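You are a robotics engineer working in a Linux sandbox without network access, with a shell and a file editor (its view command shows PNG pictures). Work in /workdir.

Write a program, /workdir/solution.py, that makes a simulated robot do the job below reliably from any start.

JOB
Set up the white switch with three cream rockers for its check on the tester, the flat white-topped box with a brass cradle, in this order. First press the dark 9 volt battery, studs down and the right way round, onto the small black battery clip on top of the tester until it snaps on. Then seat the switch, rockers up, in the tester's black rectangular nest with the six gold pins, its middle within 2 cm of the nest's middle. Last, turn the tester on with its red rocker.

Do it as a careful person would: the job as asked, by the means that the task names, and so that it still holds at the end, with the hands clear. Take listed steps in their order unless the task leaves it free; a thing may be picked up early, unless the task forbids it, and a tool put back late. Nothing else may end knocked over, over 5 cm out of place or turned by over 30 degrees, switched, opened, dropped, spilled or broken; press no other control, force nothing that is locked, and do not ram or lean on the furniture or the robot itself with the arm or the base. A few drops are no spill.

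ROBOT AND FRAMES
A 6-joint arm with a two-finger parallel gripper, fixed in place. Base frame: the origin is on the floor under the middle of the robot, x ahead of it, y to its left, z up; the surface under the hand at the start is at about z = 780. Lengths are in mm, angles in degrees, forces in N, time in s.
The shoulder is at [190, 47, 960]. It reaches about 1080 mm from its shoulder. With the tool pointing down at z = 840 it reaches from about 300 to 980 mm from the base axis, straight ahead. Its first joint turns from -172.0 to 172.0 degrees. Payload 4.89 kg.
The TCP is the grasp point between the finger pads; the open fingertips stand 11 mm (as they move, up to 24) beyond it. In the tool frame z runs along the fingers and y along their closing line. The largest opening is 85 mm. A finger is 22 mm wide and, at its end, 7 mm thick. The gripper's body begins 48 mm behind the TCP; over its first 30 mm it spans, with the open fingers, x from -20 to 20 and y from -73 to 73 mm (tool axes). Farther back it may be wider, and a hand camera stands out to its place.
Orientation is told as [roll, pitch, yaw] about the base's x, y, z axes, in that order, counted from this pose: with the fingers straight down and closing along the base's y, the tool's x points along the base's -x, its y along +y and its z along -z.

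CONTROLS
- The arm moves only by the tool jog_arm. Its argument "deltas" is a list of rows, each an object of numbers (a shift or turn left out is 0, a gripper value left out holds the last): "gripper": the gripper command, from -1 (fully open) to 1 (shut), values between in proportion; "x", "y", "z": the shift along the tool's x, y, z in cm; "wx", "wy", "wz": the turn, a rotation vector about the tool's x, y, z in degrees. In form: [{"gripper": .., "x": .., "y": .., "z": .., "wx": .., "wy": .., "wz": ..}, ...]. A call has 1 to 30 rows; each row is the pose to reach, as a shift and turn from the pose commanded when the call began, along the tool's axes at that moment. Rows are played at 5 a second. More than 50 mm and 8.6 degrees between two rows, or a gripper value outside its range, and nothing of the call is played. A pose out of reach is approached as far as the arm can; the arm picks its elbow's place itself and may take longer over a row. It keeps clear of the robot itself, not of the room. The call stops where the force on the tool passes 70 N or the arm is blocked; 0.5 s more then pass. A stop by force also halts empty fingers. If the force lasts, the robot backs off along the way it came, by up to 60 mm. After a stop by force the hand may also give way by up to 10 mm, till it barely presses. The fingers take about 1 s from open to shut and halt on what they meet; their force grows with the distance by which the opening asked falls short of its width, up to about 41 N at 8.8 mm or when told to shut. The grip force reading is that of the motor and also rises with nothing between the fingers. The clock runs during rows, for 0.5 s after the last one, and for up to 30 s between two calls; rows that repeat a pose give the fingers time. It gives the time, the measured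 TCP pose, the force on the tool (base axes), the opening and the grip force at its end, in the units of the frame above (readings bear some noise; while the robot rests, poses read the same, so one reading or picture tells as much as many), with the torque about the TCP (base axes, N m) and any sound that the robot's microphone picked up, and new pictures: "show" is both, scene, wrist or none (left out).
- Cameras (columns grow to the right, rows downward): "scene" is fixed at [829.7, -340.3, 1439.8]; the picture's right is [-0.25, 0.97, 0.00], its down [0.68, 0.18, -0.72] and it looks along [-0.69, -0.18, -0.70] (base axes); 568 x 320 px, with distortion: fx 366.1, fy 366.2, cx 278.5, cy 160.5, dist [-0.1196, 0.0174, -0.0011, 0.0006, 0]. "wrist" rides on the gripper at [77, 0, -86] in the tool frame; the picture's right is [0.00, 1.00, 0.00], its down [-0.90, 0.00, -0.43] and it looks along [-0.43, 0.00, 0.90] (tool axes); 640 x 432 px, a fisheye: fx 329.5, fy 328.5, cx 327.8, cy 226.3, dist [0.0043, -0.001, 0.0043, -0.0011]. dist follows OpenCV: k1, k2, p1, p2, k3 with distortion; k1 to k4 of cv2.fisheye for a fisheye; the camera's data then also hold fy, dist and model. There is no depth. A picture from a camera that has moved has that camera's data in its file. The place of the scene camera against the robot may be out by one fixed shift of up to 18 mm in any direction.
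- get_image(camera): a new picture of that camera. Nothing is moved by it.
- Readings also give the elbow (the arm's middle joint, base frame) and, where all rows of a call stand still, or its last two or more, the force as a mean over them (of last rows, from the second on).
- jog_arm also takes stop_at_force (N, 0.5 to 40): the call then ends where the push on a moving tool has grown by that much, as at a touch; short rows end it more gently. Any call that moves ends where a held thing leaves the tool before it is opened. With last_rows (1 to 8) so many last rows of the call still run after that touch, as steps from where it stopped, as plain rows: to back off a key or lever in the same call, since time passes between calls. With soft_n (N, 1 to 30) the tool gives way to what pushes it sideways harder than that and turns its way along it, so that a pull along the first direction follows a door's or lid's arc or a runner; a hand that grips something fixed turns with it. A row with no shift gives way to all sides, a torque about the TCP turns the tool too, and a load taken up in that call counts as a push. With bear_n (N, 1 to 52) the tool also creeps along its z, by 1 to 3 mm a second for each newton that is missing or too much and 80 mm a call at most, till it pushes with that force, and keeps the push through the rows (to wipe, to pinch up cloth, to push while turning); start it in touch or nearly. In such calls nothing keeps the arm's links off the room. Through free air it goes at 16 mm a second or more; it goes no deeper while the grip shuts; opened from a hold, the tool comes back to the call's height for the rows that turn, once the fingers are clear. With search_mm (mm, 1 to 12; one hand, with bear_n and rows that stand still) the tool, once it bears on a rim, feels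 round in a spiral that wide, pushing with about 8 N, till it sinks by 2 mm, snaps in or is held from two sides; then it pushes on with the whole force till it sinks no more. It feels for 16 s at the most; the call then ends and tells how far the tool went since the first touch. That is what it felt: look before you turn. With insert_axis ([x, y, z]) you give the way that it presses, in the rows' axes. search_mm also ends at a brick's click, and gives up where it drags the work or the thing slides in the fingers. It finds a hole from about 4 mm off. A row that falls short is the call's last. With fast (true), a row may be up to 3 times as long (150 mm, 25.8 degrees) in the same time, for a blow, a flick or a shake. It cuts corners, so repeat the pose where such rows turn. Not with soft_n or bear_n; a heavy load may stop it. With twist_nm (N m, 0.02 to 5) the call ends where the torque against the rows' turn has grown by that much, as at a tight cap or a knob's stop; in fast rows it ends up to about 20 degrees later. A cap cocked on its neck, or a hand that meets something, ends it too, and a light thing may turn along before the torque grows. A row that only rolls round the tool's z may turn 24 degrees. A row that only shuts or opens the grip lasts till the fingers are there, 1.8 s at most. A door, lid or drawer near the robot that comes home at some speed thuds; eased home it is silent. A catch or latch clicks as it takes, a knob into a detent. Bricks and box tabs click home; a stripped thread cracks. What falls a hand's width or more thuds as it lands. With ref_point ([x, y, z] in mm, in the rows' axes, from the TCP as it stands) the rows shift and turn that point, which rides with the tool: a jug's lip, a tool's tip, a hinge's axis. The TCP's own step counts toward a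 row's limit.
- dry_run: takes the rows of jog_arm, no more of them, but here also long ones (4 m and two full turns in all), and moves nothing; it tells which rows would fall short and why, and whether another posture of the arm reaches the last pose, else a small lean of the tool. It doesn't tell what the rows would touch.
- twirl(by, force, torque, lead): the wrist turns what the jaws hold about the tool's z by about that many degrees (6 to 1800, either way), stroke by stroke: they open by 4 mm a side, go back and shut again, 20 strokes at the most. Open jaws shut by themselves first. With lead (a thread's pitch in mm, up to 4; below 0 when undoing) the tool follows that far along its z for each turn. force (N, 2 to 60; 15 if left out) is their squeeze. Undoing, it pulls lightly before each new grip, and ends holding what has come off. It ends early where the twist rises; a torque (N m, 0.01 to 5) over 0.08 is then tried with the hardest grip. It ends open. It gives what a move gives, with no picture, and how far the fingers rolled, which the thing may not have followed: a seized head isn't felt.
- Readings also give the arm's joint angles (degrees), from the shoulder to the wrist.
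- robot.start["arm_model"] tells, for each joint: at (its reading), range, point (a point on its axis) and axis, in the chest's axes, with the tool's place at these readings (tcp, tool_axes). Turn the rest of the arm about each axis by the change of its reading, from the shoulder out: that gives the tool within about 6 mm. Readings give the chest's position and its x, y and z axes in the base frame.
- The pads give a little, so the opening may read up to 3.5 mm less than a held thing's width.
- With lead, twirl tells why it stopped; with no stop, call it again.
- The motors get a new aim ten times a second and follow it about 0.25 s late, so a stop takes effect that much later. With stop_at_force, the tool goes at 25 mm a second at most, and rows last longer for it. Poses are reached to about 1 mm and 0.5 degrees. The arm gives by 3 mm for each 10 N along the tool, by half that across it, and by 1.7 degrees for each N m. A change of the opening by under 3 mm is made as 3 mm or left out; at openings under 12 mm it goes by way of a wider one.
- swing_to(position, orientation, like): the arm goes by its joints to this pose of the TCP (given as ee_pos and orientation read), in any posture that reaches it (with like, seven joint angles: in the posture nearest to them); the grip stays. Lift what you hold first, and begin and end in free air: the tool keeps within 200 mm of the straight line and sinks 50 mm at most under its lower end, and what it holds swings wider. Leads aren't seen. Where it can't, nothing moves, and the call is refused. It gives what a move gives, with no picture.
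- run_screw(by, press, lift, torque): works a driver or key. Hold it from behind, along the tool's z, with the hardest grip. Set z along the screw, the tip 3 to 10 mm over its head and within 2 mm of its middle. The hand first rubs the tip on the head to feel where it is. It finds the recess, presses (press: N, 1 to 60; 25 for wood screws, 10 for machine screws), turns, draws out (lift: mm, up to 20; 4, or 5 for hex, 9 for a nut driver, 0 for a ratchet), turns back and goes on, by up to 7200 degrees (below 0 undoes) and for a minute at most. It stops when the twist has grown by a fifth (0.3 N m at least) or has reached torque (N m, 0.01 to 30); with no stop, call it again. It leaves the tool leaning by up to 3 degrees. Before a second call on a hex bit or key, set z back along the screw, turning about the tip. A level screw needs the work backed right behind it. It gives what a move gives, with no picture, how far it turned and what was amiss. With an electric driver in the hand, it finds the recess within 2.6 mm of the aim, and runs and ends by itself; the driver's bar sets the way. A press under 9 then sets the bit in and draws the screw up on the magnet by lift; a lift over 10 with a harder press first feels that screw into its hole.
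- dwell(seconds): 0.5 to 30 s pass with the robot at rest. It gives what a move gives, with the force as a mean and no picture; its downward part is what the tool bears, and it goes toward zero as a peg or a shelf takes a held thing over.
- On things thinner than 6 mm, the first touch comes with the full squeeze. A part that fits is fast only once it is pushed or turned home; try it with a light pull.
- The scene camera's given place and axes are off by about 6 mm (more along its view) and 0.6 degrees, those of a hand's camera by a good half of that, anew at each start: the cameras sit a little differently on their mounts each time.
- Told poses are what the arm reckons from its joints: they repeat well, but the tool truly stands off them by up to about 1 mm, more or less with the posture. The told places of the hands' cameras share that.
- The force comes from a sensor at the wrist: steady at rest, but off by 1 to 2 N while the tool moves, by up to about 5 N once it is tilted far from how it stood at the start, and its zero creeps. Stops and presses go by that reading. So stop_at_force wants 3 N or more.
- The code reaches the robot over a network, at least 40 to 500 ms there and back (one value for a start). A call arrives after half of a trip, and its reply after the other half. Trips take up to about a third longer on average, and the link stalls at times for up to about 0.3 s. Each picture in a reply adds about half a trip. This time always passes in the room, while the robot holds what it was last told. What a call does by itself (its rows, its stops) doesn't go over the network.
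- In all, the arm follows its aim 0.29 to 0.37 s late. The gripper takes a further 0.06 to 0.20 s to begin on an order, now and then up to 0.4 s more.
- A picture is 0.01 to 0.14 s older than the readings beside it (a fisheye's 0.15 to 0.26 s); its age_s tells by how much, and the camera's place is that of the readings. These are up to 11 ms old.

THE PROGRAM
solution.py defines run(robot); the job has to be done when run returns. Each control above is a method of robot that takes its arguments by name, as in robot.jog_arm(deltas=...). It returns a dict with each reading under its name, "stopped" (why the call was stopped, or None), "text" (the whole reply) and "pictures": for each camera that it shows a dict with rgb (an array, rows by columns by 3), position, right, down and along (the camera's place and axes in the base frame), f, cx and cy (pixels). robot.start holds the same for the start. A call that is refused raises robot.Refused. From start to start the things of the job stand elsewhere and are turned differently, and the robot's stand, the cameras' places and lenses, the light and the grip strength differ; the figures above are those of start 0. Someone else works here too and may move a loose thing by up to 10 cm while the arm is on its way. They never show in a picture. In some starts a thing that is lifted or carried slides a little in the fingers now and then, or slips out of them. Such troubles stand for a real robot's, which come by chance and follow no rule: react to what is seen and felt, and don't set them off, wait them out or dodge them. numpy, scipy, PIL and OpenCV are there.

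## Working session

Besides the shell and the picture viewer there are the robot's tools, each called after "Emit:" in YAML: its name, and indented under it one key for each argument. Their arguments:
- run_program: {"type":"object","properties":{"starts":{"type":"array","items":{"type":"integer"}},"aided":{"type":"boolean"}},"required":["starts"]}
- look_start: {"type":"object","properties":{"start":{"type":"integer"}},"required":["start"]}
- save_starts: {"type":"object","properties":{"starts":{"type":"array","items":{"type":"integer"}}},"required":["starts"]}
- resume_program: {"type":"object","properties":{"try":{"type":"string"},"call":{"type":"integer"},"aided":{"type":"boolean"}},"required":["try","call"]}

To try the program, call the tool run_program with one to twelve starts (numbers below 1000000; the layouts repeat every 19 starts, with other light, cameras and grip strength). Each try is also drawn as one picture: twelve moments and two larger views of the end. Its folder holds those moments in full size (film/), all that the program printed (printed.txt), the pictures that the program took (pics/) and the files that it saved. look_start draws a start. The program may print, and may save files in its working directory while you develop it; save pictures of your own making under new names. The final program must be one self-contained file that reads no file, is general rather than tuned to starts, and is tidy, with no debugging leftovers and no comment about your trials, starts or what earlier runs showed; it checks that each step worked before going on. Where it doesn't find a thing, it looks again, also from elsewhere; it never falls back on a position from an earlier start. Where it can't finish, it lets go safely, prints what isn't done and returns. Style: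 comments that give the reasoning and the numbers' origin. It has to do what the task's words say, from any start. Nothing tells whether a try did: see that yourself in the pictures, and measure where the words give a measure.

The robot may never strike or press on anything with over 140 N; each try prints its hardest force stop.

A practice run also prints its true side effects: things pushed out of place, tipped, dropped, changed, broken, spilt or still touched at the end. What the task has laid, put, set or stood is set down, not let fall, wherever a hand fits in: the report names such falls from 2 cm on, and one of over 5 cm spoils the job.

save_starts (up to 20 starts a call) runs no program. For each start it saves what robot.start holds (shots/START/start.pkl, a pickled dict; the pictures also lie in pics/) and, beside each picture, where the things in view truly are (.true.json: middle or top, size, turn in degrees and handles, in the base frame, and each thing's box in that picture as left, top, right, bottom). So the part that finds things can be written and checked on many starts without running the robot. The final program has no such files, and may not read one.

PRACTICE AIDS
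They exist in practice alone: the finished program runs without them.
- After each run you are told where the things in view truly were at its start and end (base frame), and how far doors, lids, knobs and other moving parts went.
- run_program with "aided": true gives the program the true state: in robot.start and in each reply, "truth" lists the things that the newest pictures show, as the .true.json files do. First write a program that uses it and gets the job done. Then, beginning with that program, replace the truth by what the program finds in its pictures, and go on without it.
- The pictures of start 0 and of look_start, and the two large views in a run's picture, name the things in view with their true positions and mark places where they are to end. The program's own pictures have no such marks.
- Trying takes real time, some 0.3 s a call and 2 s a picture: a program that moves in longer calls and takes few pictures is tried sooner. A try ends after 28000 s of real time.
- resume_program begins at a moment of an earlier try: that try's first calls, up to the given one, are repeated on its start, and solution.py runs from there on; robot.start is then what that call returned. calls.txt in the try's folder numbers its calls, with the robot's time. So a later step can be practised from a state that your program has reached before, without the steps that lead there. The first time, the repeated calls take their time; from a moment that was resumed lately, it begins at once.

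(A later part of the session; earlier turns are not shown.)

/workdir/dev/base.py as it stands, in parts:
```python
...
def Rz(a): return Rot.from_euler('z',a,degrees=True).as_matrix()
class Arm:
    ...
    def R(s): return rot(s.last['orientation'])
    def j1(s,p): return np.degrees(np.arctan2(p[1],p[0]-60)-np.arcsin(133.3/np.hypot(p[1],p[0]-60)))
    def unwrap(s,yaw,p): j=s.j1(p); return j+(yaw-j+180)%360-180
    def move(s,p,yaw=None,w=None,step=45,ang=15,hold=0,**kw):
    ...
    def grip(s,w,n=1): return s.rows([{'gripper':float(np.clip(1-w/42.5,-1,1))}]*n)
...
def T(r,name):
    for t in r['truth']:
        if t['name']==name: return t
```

```bash
cd /workdir; for f in runs/008_start*/out.txt; do echo == $f; cat $f; done
```

```text
== runs/008_start10/out.txt
t12 grip 9 volt battery 20.9
t26 turn SLID 9 volt battery [1.000e-01 3.000e-01 2.400e+00 1.799e+02 0.000e+00]
t37 put SLID 9 volt battery [   0.4   -0.2   71.8 -179.7    0. ]
t47 lift1 SLID 9 volt battery [ 1.3 -0.  21.   0.5  1. ]
t56 there SLID 9 volt battery [22.7  0.1 -6.4 -1.1 60. ]
t70 put SLID 9 volt battery [-5.400e+00 -1.000e-01  6.840e+01 -1.776e+02  2.900e+01]
t81 grip white triple switch 20.5
t103 low SLID white triple switch [29.6  0.3 11.2  1.4  6. ]
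t108 put SLID white triple switch [ 0.1  0.3 73.6 -0.1 -6. ]
t143 put SLID white triple switch [-1.  -0.3 88.4 -1.   0. ]
t178 put SLID white triple switch [ 1.3 -0.4 87.7 -0.4  0. ]
== runs/008_start12/out.txt
t12 grip 9 volt battery 38.6
t40 put SLID 9 volt battery [ 0.5 -1.2 72.5  0.   0. ]
t76 put SLID 9 volt battery [-0.6 -0.4 72.4 -0.1 -1. ]
t113 put SLID 9 volt battery [ 1.5 -0.  72.9  0.2 -1. ]
t124 grip white triple switch 38.4
t152 put SLID white triple switch [-0.3 -0.1 87.7  0.3  0. ]
t190 put SLID white triple switch [-0.8 -0.2 88.5 -0.3  0. ]
t227 put SLID white triple switch [ 1.1  1.  87.8 -1.1  0. ]
== runs/008_start4/out.txt
t9 grip 9 volt battery 23.1
t29 put SLID 9 volt battery [  -0.6    0.9   72.8 -179.9   -1. ]
t55 put SLID 9 volt battery [-1.6 -1.  72.7  0.1  0. ]
t81 put SLID 9 volt battery [-1.5 -0.7 74.4 -0.1 -1. ]
t89 grip white triple switch 23.1
t107 put SLID white triple switch [ 0.4  0.5 88.1  0.8  0. ]
t132 put SLID white triple switch [-0.3  0.7 88.2 -0.4  0. ]
t156 put SLID white triple switch [ 2.4 -0.1 87.7  0.2  0. ]
== runs/008_start5/out.txt
t10 grip 9 volt battery 39.6
t30 put SLID 9 volt battery [-1.6  0.2 73.   0.   0. ]
t57 put SLID 9 volt battery [-0.3 -0.5 72.5  0.  -1. ]
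t74 turn SLID 9 volt battery [  0.9  -2.    0.3 179.8   0. ]
t79 low SLID 9 volt battery [  -0.5    1.4    2.  -179.7   -1. ]
t84 put SLID 9 volt battery [ 0.5  0.4 71.2  0.   0. ]
t93 grip white triple switch 39.3
t99 mid SLID white triple switch [ 0.7 -0.9  0.9 -0.6  2. ]
t112 put SLID white triple switch [-2.5  0.2 86.7  0.2 -2. ]
t121 lift2 LOST white triple switch [299.2, -764.3, 862.4] stopped in row 3: the held thing left the too None
t124 after MOVED white triple switch [297.0, -789.0, 817.0] 178.0 -> [277.0, -732.0, 792.0] 176.0 0
t150 put SLID white triple switch [-1.1 -1.4 87.5 -1.1  0. ]
== runs/008_start6/out.txt
t11 grip 9 volt battery 32.6
t38 put SLID 9 volt battery [-1.000e-01 -3.000e-01  7.220e+01  1.797e+02 -1.000e+00]
t72 put SLID 9 volt battery [-0.1  0.3 73.  -0.1  0. ]
t106 put SLID 9 volt battery [ 0.   0.  72.4 -0.2 -1. ]
t117 grip white triple switch 32.4
t142 put SLID white triple switch [-1.1  0.6 87.4  0.   0. ]
t176 put SLID white triple switch [-1.   1.1 87.3  0.   0. ]
t210 put SLID white triple switch [-1.4 -0.5 86.2 -1.1  0. ]
== runs/008_start7/out.txt
t10 grip 9 volt battery 36.1
t32 put SLID 9 volt battery [ -0.5  -0.9  72.2 179.7   0. ]
t61 put SLID 9 volt battery [-1.4 -1.1 72.4  0.   0. ]
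t89 put SLID 9 volt battery [ -0.8  -1.   72.3 179.4   0. ]
t98 grip white triple switch 35.2
t118 put SLID white triple switch [ 0.7  0.2 87.1 -1.4  0. ]
t145 put SLID white triple switch [-0.6 -0.2 86.9 -0.2  0. ]
t172 put SLID white triple switch [-0.7  0.1 86.9 -0.2  0. ]
== runs/008_start8/out.txt
t11 grip 9 volt battery 23.9
t13 lift1 LOST 9 volt battery [200.0, -580.0, 851.8] stopped in row 2: the held thing left the too None
t32 lift1 LOST 9 volt battery [198.1, -580.8, 852.2] stopped in row 2: the held thing left the too None
t49 lift3 LOST 9 volt battery [198.6, -583.4, 899.2] stopped in row 2: the held thing left the too None
t52 after MOVED 9 volt battery [198.0, -583.0, 854.0] -179.0 -> [198.0, -583.0, 803.0] -179.0 0
t63 grip white triple switch 23.3
t90 put SLID white triple switch [-0.  -2.3 87.9 -0.6  0. ]
t125 put SLID white triple switch [-1.   0.4 87.5  0.3  0. ]
t142 mid LOST white triple switch [239.9, -625.7, 900.4] stopped in row 10: the held thing left the to None
t145 after MOVED white triple switch [43.0, -740.0, 880.0] 178.0 -> [218.0, -675.0, 792.0] 162.0 0
t145 after MOVED 9 volt battery [198.0, -583.0, 803.0] -179.0 -> [183.0, -553.0, 789.0] -151.0 90
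== runs/008_start9/out.txt
t9 grip 9 volt battery 27.9
t10 lift1 LOST 9 volt battery [250.4, -579.3, 852.0] stopped in row 2: the held thing left the too None
t36 back SLID 9 volt battery [  -0.3    0.4    2.3 -179.2    0. ]
t42 put SLID 9 volt battery [  2.1  -0.4  71.3 179.5   0. ]
t63 back SLID 9 volt battery [  0.   -0.5   5.6 179.1   0. ]
t69 put SLID 9 volt battery [  -0.2   -0.7   66.9 -179.4    0. ]
t78 grip white triple switch 27.1
t99 put SLID white triple switch [ 1.  -0.2 87.3  0.5  0. ]
t108 lift2 SLID white triple switch [ 0.5 -0.   1.7  0.   4. ]
t125 put SLID white triple switch [-2.   0.7 86.3  0.1 -4. ]
t153 put SLID white triple switch [ 1.1 -0.1 87.7  0.2  0. ]
```

```bash
cd /workdir; cat dev/base.py > solution.py; cat >> solution.py <<'E'
def run(robot):
    a=Arm(robot); S='white triple switch'
    out=open('out.txt','w')
    def P(*x): print('t%.0f'%a.last['clock'],*x,file=out,flush=True)
    def see(): return T(robot.get_image(camera='wrist'),S)
    P(robot.dry_run(deltas=[{'z':5},{'z':5,'x':-150}])); P(robot.dry_run(deltas=[{'z':5}])); P(robot.dry_run(deltas=[{'wz':-170}]))
    home=np.array([200,-680.,0])
    a.move([330,-560,1080],-45,hold=2); t=see(); home=np.array(t['centre']); home[1]=max(home[1],-740)
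    for rep in range(24):
        off=(0,25)[rep%2]
        b=np.array(t['centre']); gy=t['yaw']+90; gy=gy if abs(a.unwrap(gy,b)-a.j1(b))<=90 else gy+180
        if t['tilt']>10: P('tilted',t); break
        p=b+Rz(gy)@[-off,0,0]; h=home+Rz(-93)@[-off,0,0]
        a.move([p[0],p[1],870],gy,w=80); a.move([p[0],p[1],807],gy,step=15,hold=1); a.grip(0)
        def rel(t): return np.r_[a.R.T@(t['centre']-a.p),(t['yaw']-a.last['orientation'][2])%180,t['tilt']]
        d0=rel(see())
        for q,y in (([p[0],p[1],890],gy),([h[0],h[1],890],-40),([h[0],h[1],890],-93)):
            a.move(q,y,step=25)
            if a.last['stopped']: break
        if a.last['gripper_width']<50 or a.last['stopped']:
            robot.dwell(seconds=1); a.move(a.p*[1,1,0]+[0,0,900],w=80); t=see(); P('off',off,'LOST',t and (rel(t)-d0)[[0,1,3,4]].round(0)); 
            if t is None: break
            continue
        d=rel(see())-d0
        if abs(d).max()>1.9: P('off',off,'slid',d.round(0))
        a.move(a.p*[1,1,0]+[0,0,835]); a.move(a.p*[1,1,0]+[0,0,800],step=4,stop_at_force=4); a.grip(80); a.move(a.p*[1,1,0]+[0,0,870]); t=see()
    a.move([600,-250,1100],-30)
E
```

```text
(no output)
```

Emit:
run_program:
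  starts: [8,10,0]
  aided: true

```text
start 8: the program ran to its end; ended at 61 s after 41 calls; force stops 0; side effects: triple switch tipped; triple switch was dropped, not set down; white triple switch was let fall 7 cm into its place; picture: runs/009_start8/film.png
truly, at the start (base frame, mm): continuity tester middle [436.0, -534.0, 810.0], turned 172.0 degrees; white triple switch middle [45.0, -740.0, 792.0], turned 177.0 degrees; tester nest top [504.0, -551.0, 816.0], turned 172.0 degrees; tester power switch middle [360.0, -475.0, 819.0], turned to -7.0 degrees (shut -7.0, open 7.0); 9 volt battery middle [200.0, -580.0, 803.0], turned 180.0 degrees; white switch third rocker middle [46.0, -721.0, 804.0], turned to 7.0 degrees (shut -7.0, open 7.0); white switch second rocker middle [45.0, -740.0, 804.0], turned to 7.0 degrees (shut -7.0, open 7.0); white switch first rocker middle [44.0, -759.0, 804.0], turned to -7.0 degrees (shut -7.0, open 7.0); clear-handled screwdriver middle [145.0, -834.0, 788.0], turned -73.0 degrees; single-stripped white lead middle [187.0, -815.0, 782.0], turned 102.0 degrees; short red wire middle [-66.0, -695.0, 782.0], turned 154.0 degrees
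truly, at the end (base frame, mm): continuity tester middle [436.0, -534.0, 810.0], turned 172.0 degrees; white triple switch middle [-10.0, -720.0, 798.0], turned -3.0 degrees; tester nest top [504.0, -551.0, 816.0], turned 172.0 degrees; tester power switch middle [360.0, -475.0, 819.0], turned to -7.0 degrees (shut -7.0, open 7.0)
truly, parts that move: tester power switch turns from -7 (shut) to 7 (open) degrees: -7 at the start, -7 to -7 on the way, -7 at the end; white switch third rocker turns from -7 (shut) to 7 (open) degrees: 7 at the start, 6.9 to 7 on the way, 6.9 at the end; white switch second rocker turns from -7 (shut) to 7 (open) degrees: 7 at the start, 7 to 7 on the way, 7 at the end; white switch first rocker turns from -7 (shut) to 7 (open) degrees: -7 at the start, -7 to -6.9 on the way, -6.9 at the end; pliers handle turns from 0 (shut) to 30 (open) degrees: 0 at the start, 0 to 0 on the way, 0 at the end; white switch third return screw turns from 0 (shut) to 540 (open) degrees: 0 at the start, 0 to 0 on the way, 0 at the end; white switch third live screw turns from 0 (shut) to 540 (open) degrees: 0 at the start, 0 to 0 on the way, 0 at the end

start 10: the program ran to its end; ended at 366 s after 236 calls; force stops 0; side effects: triple switch tipped; triple switch was dropped, not set down; white triple switch was let fall 7 cm into its place; picture: runs/009_start10/film.png
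truly, at the start (base frame, mm): continuity tester middle [483.0, -526.0, 810.0], turned -110.0 degrees; white triple switch middle [122.0, -664.0, 792.0], turned 177.0 degrees; tester nest top [514.0, -463.0, 816.0], turned -110.0 degrees; tester power switch middle [410.0, -589.0, 819.0], turned to -7.0 degrees (shut -7.0, open 7.0); 9 volt battery middle [250.0, -580.0, 803.0], turned 180.0 degrees; white switch third rocker middle [123.0, -645.0, 804.0], turned to 7.0 degrees (shut -7.0, open 7.0); white switch second rocker middle [122.0, -664.0, 804.0], turned to 7.0 degrees (shut -7.0, open 7.0); white switch first rocker middle [121.0, -683.0, 804.0], turned to -7.0 degrees (shut -7.0, open 7.0)
truly, at the end (base frame, mm): continuity tester middle [483.0, -526.0, 810.0], turned -110.0 degrees; white triple switch middle [67.0, -696.0, 798.0], turned -144.0 degrees; tester nest top [514.0, -463.0, 816.0], turned -110.0 degrees; tester power switch middle [410.0, -589.0, 819.0], turned to -7.0 degrees (shut -7.0, open 7.0)
truly, parts that move: tester power switch turns from -7 (shut) to 7 (open) degrees: -7 at the start, -7 to -7 on the way, -7 at the end; white switch third rocker turns from -7 (shut) to 7 (open) degrees: 7 at the start, 6.9 to 7 on the way, 6.9 at the end; white switch second rocker turns from -7 (shut) to 7 (open) degrees: 7 at the start, 6.8 to 7 on the way, 6.9 at the end; white switch first rocker turns from -7 (shut) to 7 (open) degrees: -7 at the start, -7 to -6.7 on the way, -6.7 at the end; pliers handle turns from 0 (shut) to 30 (open) degrees: 0 at the start, 0 to 0 on the way, 0 at the end

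start 0: the program ran to its end; ended at 272 s after 204 calls; force stops 0; side effects: triple switch tipped; picture: runs/009_start0/film.png
truly, at the start (base frame, mm): continuity tester middle [385.0, -480.0, 810.0], turned -140.0 degrees; white triple switch middle [322.0, -699.0, 792.0], turned 177.0 degrees; tester nest top [443.0, -440.0, 816.0], turned -140.0 degrees; tester power switch middle [290.0, -498.0, 819.0], turned to -7.0 degrees (shut -7.0, open 7.0); 9 volt battery middle [200.0, -530.0, 803.0], turned 180.0 degrees; white switch third rocker middle [323.0, -680.0, 804.0], turned to 7.0 degrees (shut -7.0, open 7.0); white switch second rocker middle [322.0, -699.0, 804.0], turned to 7.0 degrees (shut -7.0, open 7.0); white switch first rocker middle [321.0, -718.0, 804.0], turned to -7.0 degrees (shut -7.0, open 7.0)
truly, at the end (base frame, mm): continuity tester middle [385.0, -480.0, 810.0], turned -140.0 degrees; white triple switch middle [312.0, -672.0, 799.0], turned 179.0 degrees; tester nest top [443.0, -440.0, 816.0], turned -140.0 degrees; tester power switch middle [290.0, -498.0, 819.0], turned to -7.0 degrees (shut -7.0, open 7.0)
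truly, parts that move: tester power switch turns from -7 (shut) to 7 (open) degrees: -7 at the start, -7 to -7 on the way, -7 at the end; white switch third rocker turns from -7 (shut) to 7 (open) degrees: 7 at the start, 7 to 7 on the way, 7 at the end; white switch second rocker turns from -7 (shut) to 7 (open) degrees: 7 at the start, 7 to 7 on the way, 7 at the end; white switch first rocker turns from -7 (shut) to 7 (open) degrees: -7 at the start, -7 to -7 on the way, -7 at the end
```

```bash
cd /workdir; head -3 runs/009_start8/out.txt | cut -c1-700; for f in runs/009_start*/out.txt; do echo == $f; tail -n +4 $f; done
```

```text
t0 {'stopped': None, 'text': 'would fall short: row 2 (row 2: joint 3 at its end (1 is at the shoulder); short by 866.0 mm and 0.0 degrees; no clear posture reaches the last pose from here)', 'would fall short': 'row 2 (row 2: joint 3 at its end (1 is at the shoulder); short by 866.0 mm and 0.0 degrees; no clear posture reaches the last pose from here)', 'truth': [{'name': 'continuity tester', 'centre': [436.0, -534.0, 810.0], 'size': [220.0, 140.0, 60.0], 'yaw': 172.0, 'tilt': 0, 'foot_top_z': [780.0, 840.0]}, {'name': 'white triple switch', 'centre': [45.0, -740.0, 792.0], 'size': [58.0, 100.0, 25.0], 'yaw': 177.0, 'tilt': 0, 'foot_top_z': [780.0, 805.0]}, {'name': 'tester nest', 'top': [5
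t0 {'stopped': None, 'text': 'every row is in reach', 'every row is in reach': '', 'truth': [{'name': 'continuity tester', 'centre': [436.0, -534.0, 810.0], 'size': [220.0, 140.0, 60.0], 'yaw': 172.0, 'tilt': 0, 'foot_top_z': [780.0, 840.0]}, {'name': 'white triple switch', 'centre': [45.0, -740.0, 792.0], 'size': [58.0, 100.0, 25.0], 'yaw': 177.0, 'tilt': 0, 'foot_top_z': [780.0, 805.0]}, {'name': 'tester nest', 'top': [504.0, -551.0, 816.0], 'size': [61.0, 103.0], 'yaw': 172.0}, {'name': 'tester power switch', 'centre': [360.0, -475.0, 819.0], 'moves': 'turns', 'axis': [-0.14, -0.99, 0.0], 'pivot': [360.0, -475.0, 818.0], 'now': -7.0, 'shut_open': [-7.0, 7.0]}, {'name': '9 volt battery', '
t0 {'stopped': None, 'text': 'would fall short: row 1 (row 1: joint 6 at its end (1 is at the shoulder); short by 1.0 mm and 84.0 degrees; another posture of the arm reaches the last pose)', 'would fall short': 'row 1 (row 1: joint 6 at its end (1 is at the shoulder); short by 1.0 mm and 84.0 degrees; another posture of the arm reaches the last pose)', 'truth': [{'name': 'continuity tester', 'centre': [436.0, -534.0, 810.0], 'size': [220.0, 140.0, 60.0], 'yaw': 172.0, 'tilt': 0, 'foot_top_z': [780.0, 840.0]}, {'name': 'white triple switch', 'centre': [45.0, -740.0, 792.0], 'size': [58.0, 100.0, 25.0], 'yaw': 177.0, 'tilt': 0, 'foot_top_z': [780.0, 805.0]}, {'name': 'tester nest', 'top': [504
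== runs/009_start0/out.txt
t15 off 0 slid [0. 1. 4. 0. 1.]
t32 off 25 slid [-0. -0.  2. -0.  4.]
t66 off 25 LOST [26. -4. 73.  0.]
t183 off 0 slid [-0.  1. 11. -0.  2.]
t218 off 0 slid [ 0. -0.  9. -0.  1.]
t268 off 25 LOST [ 26. -12.   0.  49.]
t268 tilted {'name': 'white triple switch', 'centre': [312.0, -672.0, 799.0], 'size': [58.0, 100.0, 25.0], 'yaw': 179.0, 'tilt': 49, 'foot_top_z': [769.0, 829.0]}
== runs/009_start10/out.txt
t37 off 25 slid [ 0. -0.  2. -0.  4.]
t116 off 25 LOST [8. 1. 0. 0.]
t129 off 0 slid [-0.  1.  7.  0.  0.]
t148 off 25 LOST [-2. -0.  0.  0.]
t160 off 0 LOST [-23.   5. -18.   0.]
t195 off 0 LOST [ 48. -46.  68.   0.]
t209 off 25 LOST [ 73.   7. -10.   0.]
t284 off 25 LOST [22. 15.  6.  0.]
t315 off 25 LOST [-4. -0.  0.  0.]
t349 off 25 LOST [15.  8.  8.  0.]
t361 off 0 LOST [ -7. -84.   4. 179.]
t361 tilted {'name': 'white triple switch', 'centre': [67.0, -696.0, 798.0], 'size': [58.0, 100.0, 25.0], 'yaw': -144.0, 'tilt': 180, 'foot_top_z': [785.0, 810.0]}
== runs/009_start8/out.txt
t37 off 25 slid [ 1.  0.  2. -0.  4.]
t56 off 0 LOST [ 18. -54.  -1. 180.]
t56 tilted {'name': 'white triple switch', 'centre': [-10.0, -720.0, 798.0], 'size': [58.0, 100.0, 25.0], 'yaw': -3.0, 'tilt': 180, 'foot_top_z': [785.0, 810.0]}
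```

```bash
cd /workdir; tail -12 runs/009_start8/calls.txt; ls runs/009_start8/film runs/009_start8/pics | head -60; tail -9 runs/009_start10/calls.txt; ls runs/009_start10/film
```

```text
30 43.6 s jog_arm
31 43.9 s get_image
32 45.1 s jog_arm
33 47.2 s jog_arm
34 49.6 s jog_arm
35 49.9 s get_image
36 51.7 s jog_arm
37 52.6 s jog_arm
38 54.4 s dwell
39 56.1 s jog_arm
40 56.4 s get_image
41 61.2 s jog_arm
runs/009_start8/film:
00_0s.png
01_6s.png
02_13s.png
03_19s.png
04_24s.png
05_30s.png
06_37s.png
07_42s.png
08_50s.png
09_56s.png
10_61s.png
11_61s.png

runs/009_start8/pics:
000_scene.json
000_scene.png
000_wrist.json
000_wrist.png
005_wrist.json
005_wrist.png
010_wrist.json
010_wrist.png
015_wrist.json
015_wrist.png
022_wrist.json
022_wrist.png
027_wrist.json
027_wrist.png
032_wrist.json
032_wrist.png
038_wrist.json
038_wrist.png
043_wrist.json
043_wrist.png
049_wrist.json
049_wrist.png
228 350.6 s jog_arm
229 352.7 s jog_arm
230 355.1 s jog_arm
231 355.5 s get_image
232 357.7 s jog_arm
233 359.4 s dwell
234 361.3 s jog_arm
235 361.5 s get_image
236 365.7 s jog_arm
00_0s.png
01_24s.png
02_43s.png
03_70s.png
04_90s.png
05_116s.png
06_136s.png
07_173s.png
08_206s.png
09_258s.png
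10_303s.png
11_366s.png
```

View /workdir/runs/009_start8/film.png

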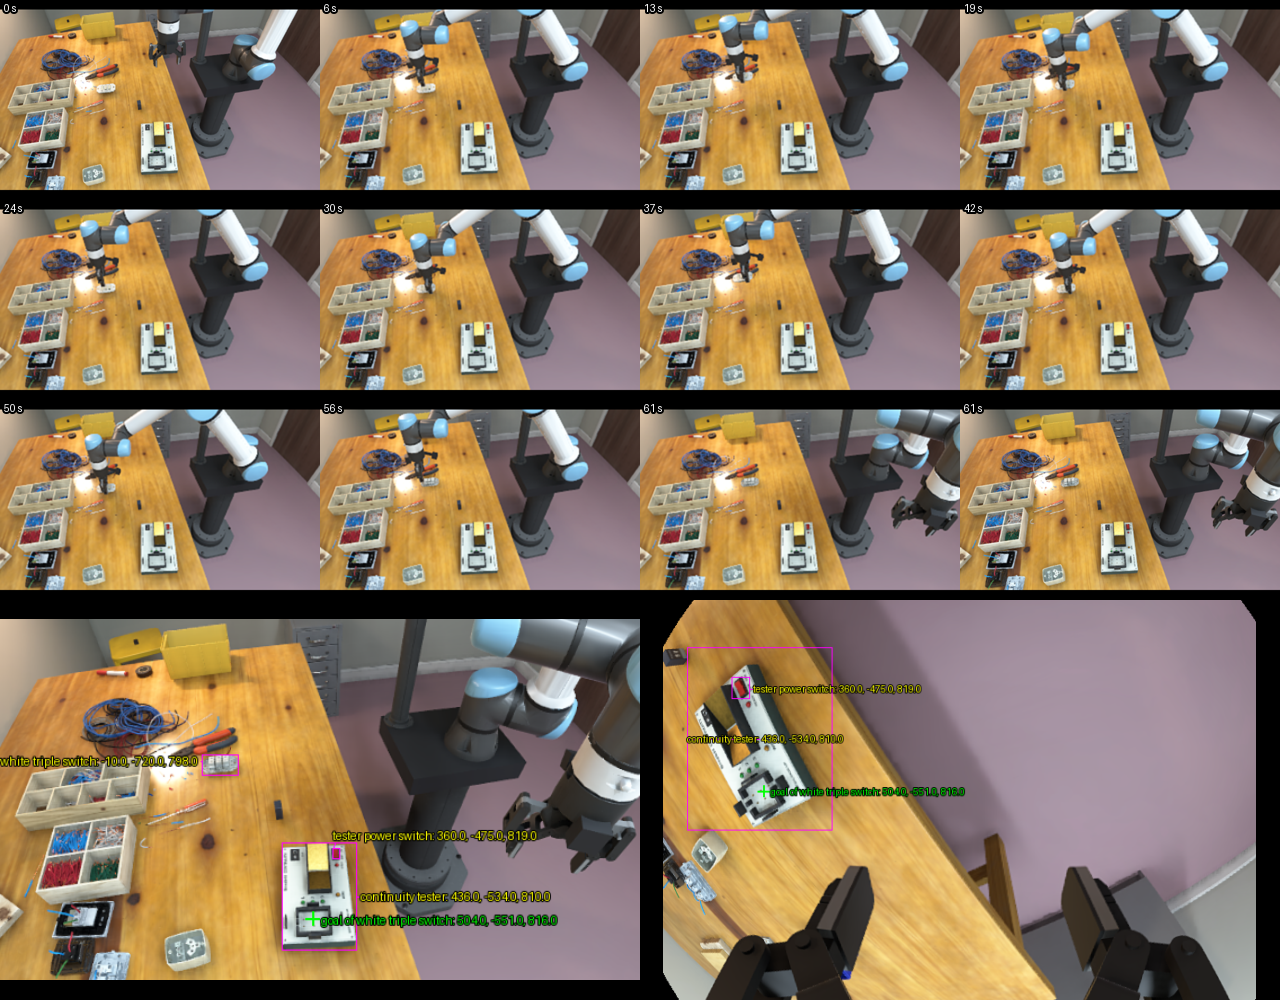

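```bash
cd /workdir; ls; ls dev runs; cat dev/base.py; cat dev/cam.py
```

```text
dev
pics
runs
shots
solution.py
start0
dev:
a.png
aided1.py
b.png
base.py
c.png
cam.py
m0.npy
m_scene0.png
m_scene1.png
m_wrist0.png
m_wrist1.png
mont.py
t1.py
t2.py
t3.py
t4.py
t5.py
t6.py
tile.py

runs:
002_start0
003_start0
004_start0
005_start0
005_start1
005_start2
006_start2
007_start14
007_start16
008_start10
008_start12
008_start4
008_start5
008_start6
008_start7
008_start8
008_start9
009_start0
009_start10
009_start8
import numpy as np, cv2, pickle, json
from scipy.spatial.transform import Rotation as Rot
R0=np.diag([-1.,1.,-1.])
def rot(o): return Rot.from_euler('xyz',o,degrees=True).as_matrix()@R0
def Rz(a): return Rot.from_euler('z',a,degrees=True).as_matrix()
class Arm:
    def __init__(s,robot):
        s.r=robot; s.last=robot.start; s.log=[]
    @property
    def p(s): return np.array(s.last['ee_pos'],float)
    @property
    def R(s): return rot(s.last['orientation'])
    def j1(s,p): return np.degrees(np.arctan2(p[1],p[0]-60)-np.arcsin(133.3/np.hypot(p[1],p[0]-60)))
    def unwrap(s,yaw,p): j=s.j1(p); return j+(yaw-j+180)%360-180
    def move(s,p,yaw=None,w=None,step=45,ang=15,hold=0,**kw):
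        p=np.array(p,float); p0=s.p; Rs=s.R
        y0=s.unwrap(s.last['orientation'][2],p0); y1=y0 if yaw is None else s.unwrap(yaw,p)
        n=max(1,int(np.ceil(max(np.linalg.norm(p-p0)/step,abs(y1-y0)/8))))
        todo=list(range(1,n+1))
        while todo:
            part,todo=todo[:20],todo[20:]; rows=[]; pc=s.p; Rc=s.R
            for i in part+([] if todo else [n]*hold):
                f=i/n; d=Rc.T@(p0+(p-p0)*f-pc); wv=Rot.from_matrix(Rc.T@Rz(y0+(y1-y0)*f)@R0).as_rotvec(degrees=True)
                row=dict(zip(('x','y','z','wx','wy','wz'),map(float,[*(d/10),*wv])))
                if w is not None: row['gripper']=float(np.clip(1-w/42.5,-1,1))
                rows.append(row)
            s.last=s.r.jog_arm(deltas=rows,**kw)
            if s.last['stopped']: break
        return s.last
    def rows(s,rows,**kw):
        s.last=s.r.jog_arm(deltas=rows,**kw); return s.last
    def grip(s,w,n=1): return s.rows([{'gripper':float(np.clip(1-w/42.5,-1,1))}]*n)
    def snap(s,name,cam='wrist'):
        r=s.r.get_image(camera=cam)
        s.log.append((name,r,s.last))
        pickle.dump(s.log,open('log.pkl','wb'))
        return r
    def say(s,n):
        t=[l for l in s.last['text'].split('\n') if not l.startswith(('joint','elbow','chest'))]
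        print(n,'|',' | '.join(t), '| STOP' if s.last['stopped'] else '',s.last['stopped'] or '')
def T(r,name):
    for t in r['truth']:
        if t['name']==name: return t
import numpy as np, cv2, pickle, json
from scipy.spatial.transform import Rotation as Rot
def proj(pic,P):
    P=np.asarray(P,float); M=np.array([pic['right'],pic['down'],pic['along']],float)
    q=(P-np.asarray(pic['position'],float))@M.T
    d=np.asarray(pic['dist'],float)
    if pic['model']=='fisheye':
        r=np.hypot(q[...,0],q[...,1])+1e-9; t=np.arctan2(r,q[...,2]); t2=t*t
        k=t*(1+t2*(d[0]+t2*(d[1]+t2*(d[2]+t2*d[3]))))/r
        x,y=q[...,0]*k,q[...,1]*k
    else:
        a,b=q[...,0]/q[...,2],q[...,1]/q[...,2]; r2=a*a+b*b; k=1+r2*(d[0]+r2*(d[1]+r2*d[4]))
        x=a*k+2*d[2]*a*b+d[3]*(r2+2*a*a); y=b*k+d[2]*(r2+2*b*b)+2*d[3]*a*b
    return np.stack([pic['f']*x+pic['cx'],pic['fy']*y+pic['cy']],-1)
def Rz(a): return Rot.from_euler('z',a,degrees=True).as_matrix()
def ortho(pic,org,ex,ey,xr,yr,s):
    xs=np.arange(xr[0],xr[1],1/s); ys=np.arange(yr[1],yr[0],-1/s)
    X,Y=np.meshgrid(xs,ys)
    P=np.asarray(org,float)+X[...,None]*np.asarray(ex,float)+Y[...,None]*np.asarray(ey,float)
    uv=proj(pic,P).astype(np.float32)
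    return cv2.remap(pic['rgb'],uv[...,0],uv[...,1],cv2.INTER_CUBIC)[...,::-1].copy()
def grid(im,xr,yr,s,st=10):
    for x in range(int(np.ceil(xr[0]/st))*st,int(xr[1])+1,st):
        u=int(round((x-xr[0])*s)); cv2.line(im,(u,0),(u,6),(0,0,255),1); cv2.putText(im,str(x),(u-10,18),0,0.35,(0,0,255),1)
        for y in range(int(np.ceil(yr[0]/st))*st,int(yr[1])+1,st):
            v=int(round((yr[1]-y)*s)); cv2.circle(im,(u,v),1,(255,0,255),-1)
    for y in range(int(np.ceil(yr[0]/st))*st,int(yr[1])+1,st):
        v=int(round((yr[1]-y)*s)); cv2.putText(im,str(y),(2,v+4),0,0.35,(0,0,255),1)
    return im
def logs(run): return pickle.load(open(f'/workdir/runs/{run}/log.pkl','rb'))
R0=np.diag([-1.,1.,-1.])
def rot(o): return Rot.from_euler('xyz',o,degrees=True).as_matrix()@R0
def fix(pic,m):
    M=np.array([pic['right'],pic['down'],pic['along']],float)
    q=dict(pic); q['position']=np.asarray(pic['position'],float)+np.asarray(m[:3])@M
    M2=Rot.from_rotvec(m[3:6],degrees=True).as_matrix()@M
    q['right'],q['down'],q['along']=M2
    return q
def ray(pic,uv):
    uv=np.asarray(uv,float); x=(uv[...,0]-pic['cx'])/pic['f']; y=(uv[...,1]-pic['cy'])/pic['fy']
    r=np.hypot(x,y)+1e-12; t=r.copy(); d=pic['dist']
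    for _ in range(6):
        t2=t*t; t=r/(1+t2*(d[0]+t2*(d[1]+t2*(d[2]+t2*d[3]))))
    v=np.stack([x/r*np.sin(t),y/r*np.sin(t),np.cos(t)],-1)
    return v@np.array([pic['right'],pic['down'],pic['along']],float)
def onz(pic,uv,z):
    v=ray(pic,uv); p=np.asarray(pic['position'],float)
    return p+v*((z-p[2])/v[...,2])[...,None]
```

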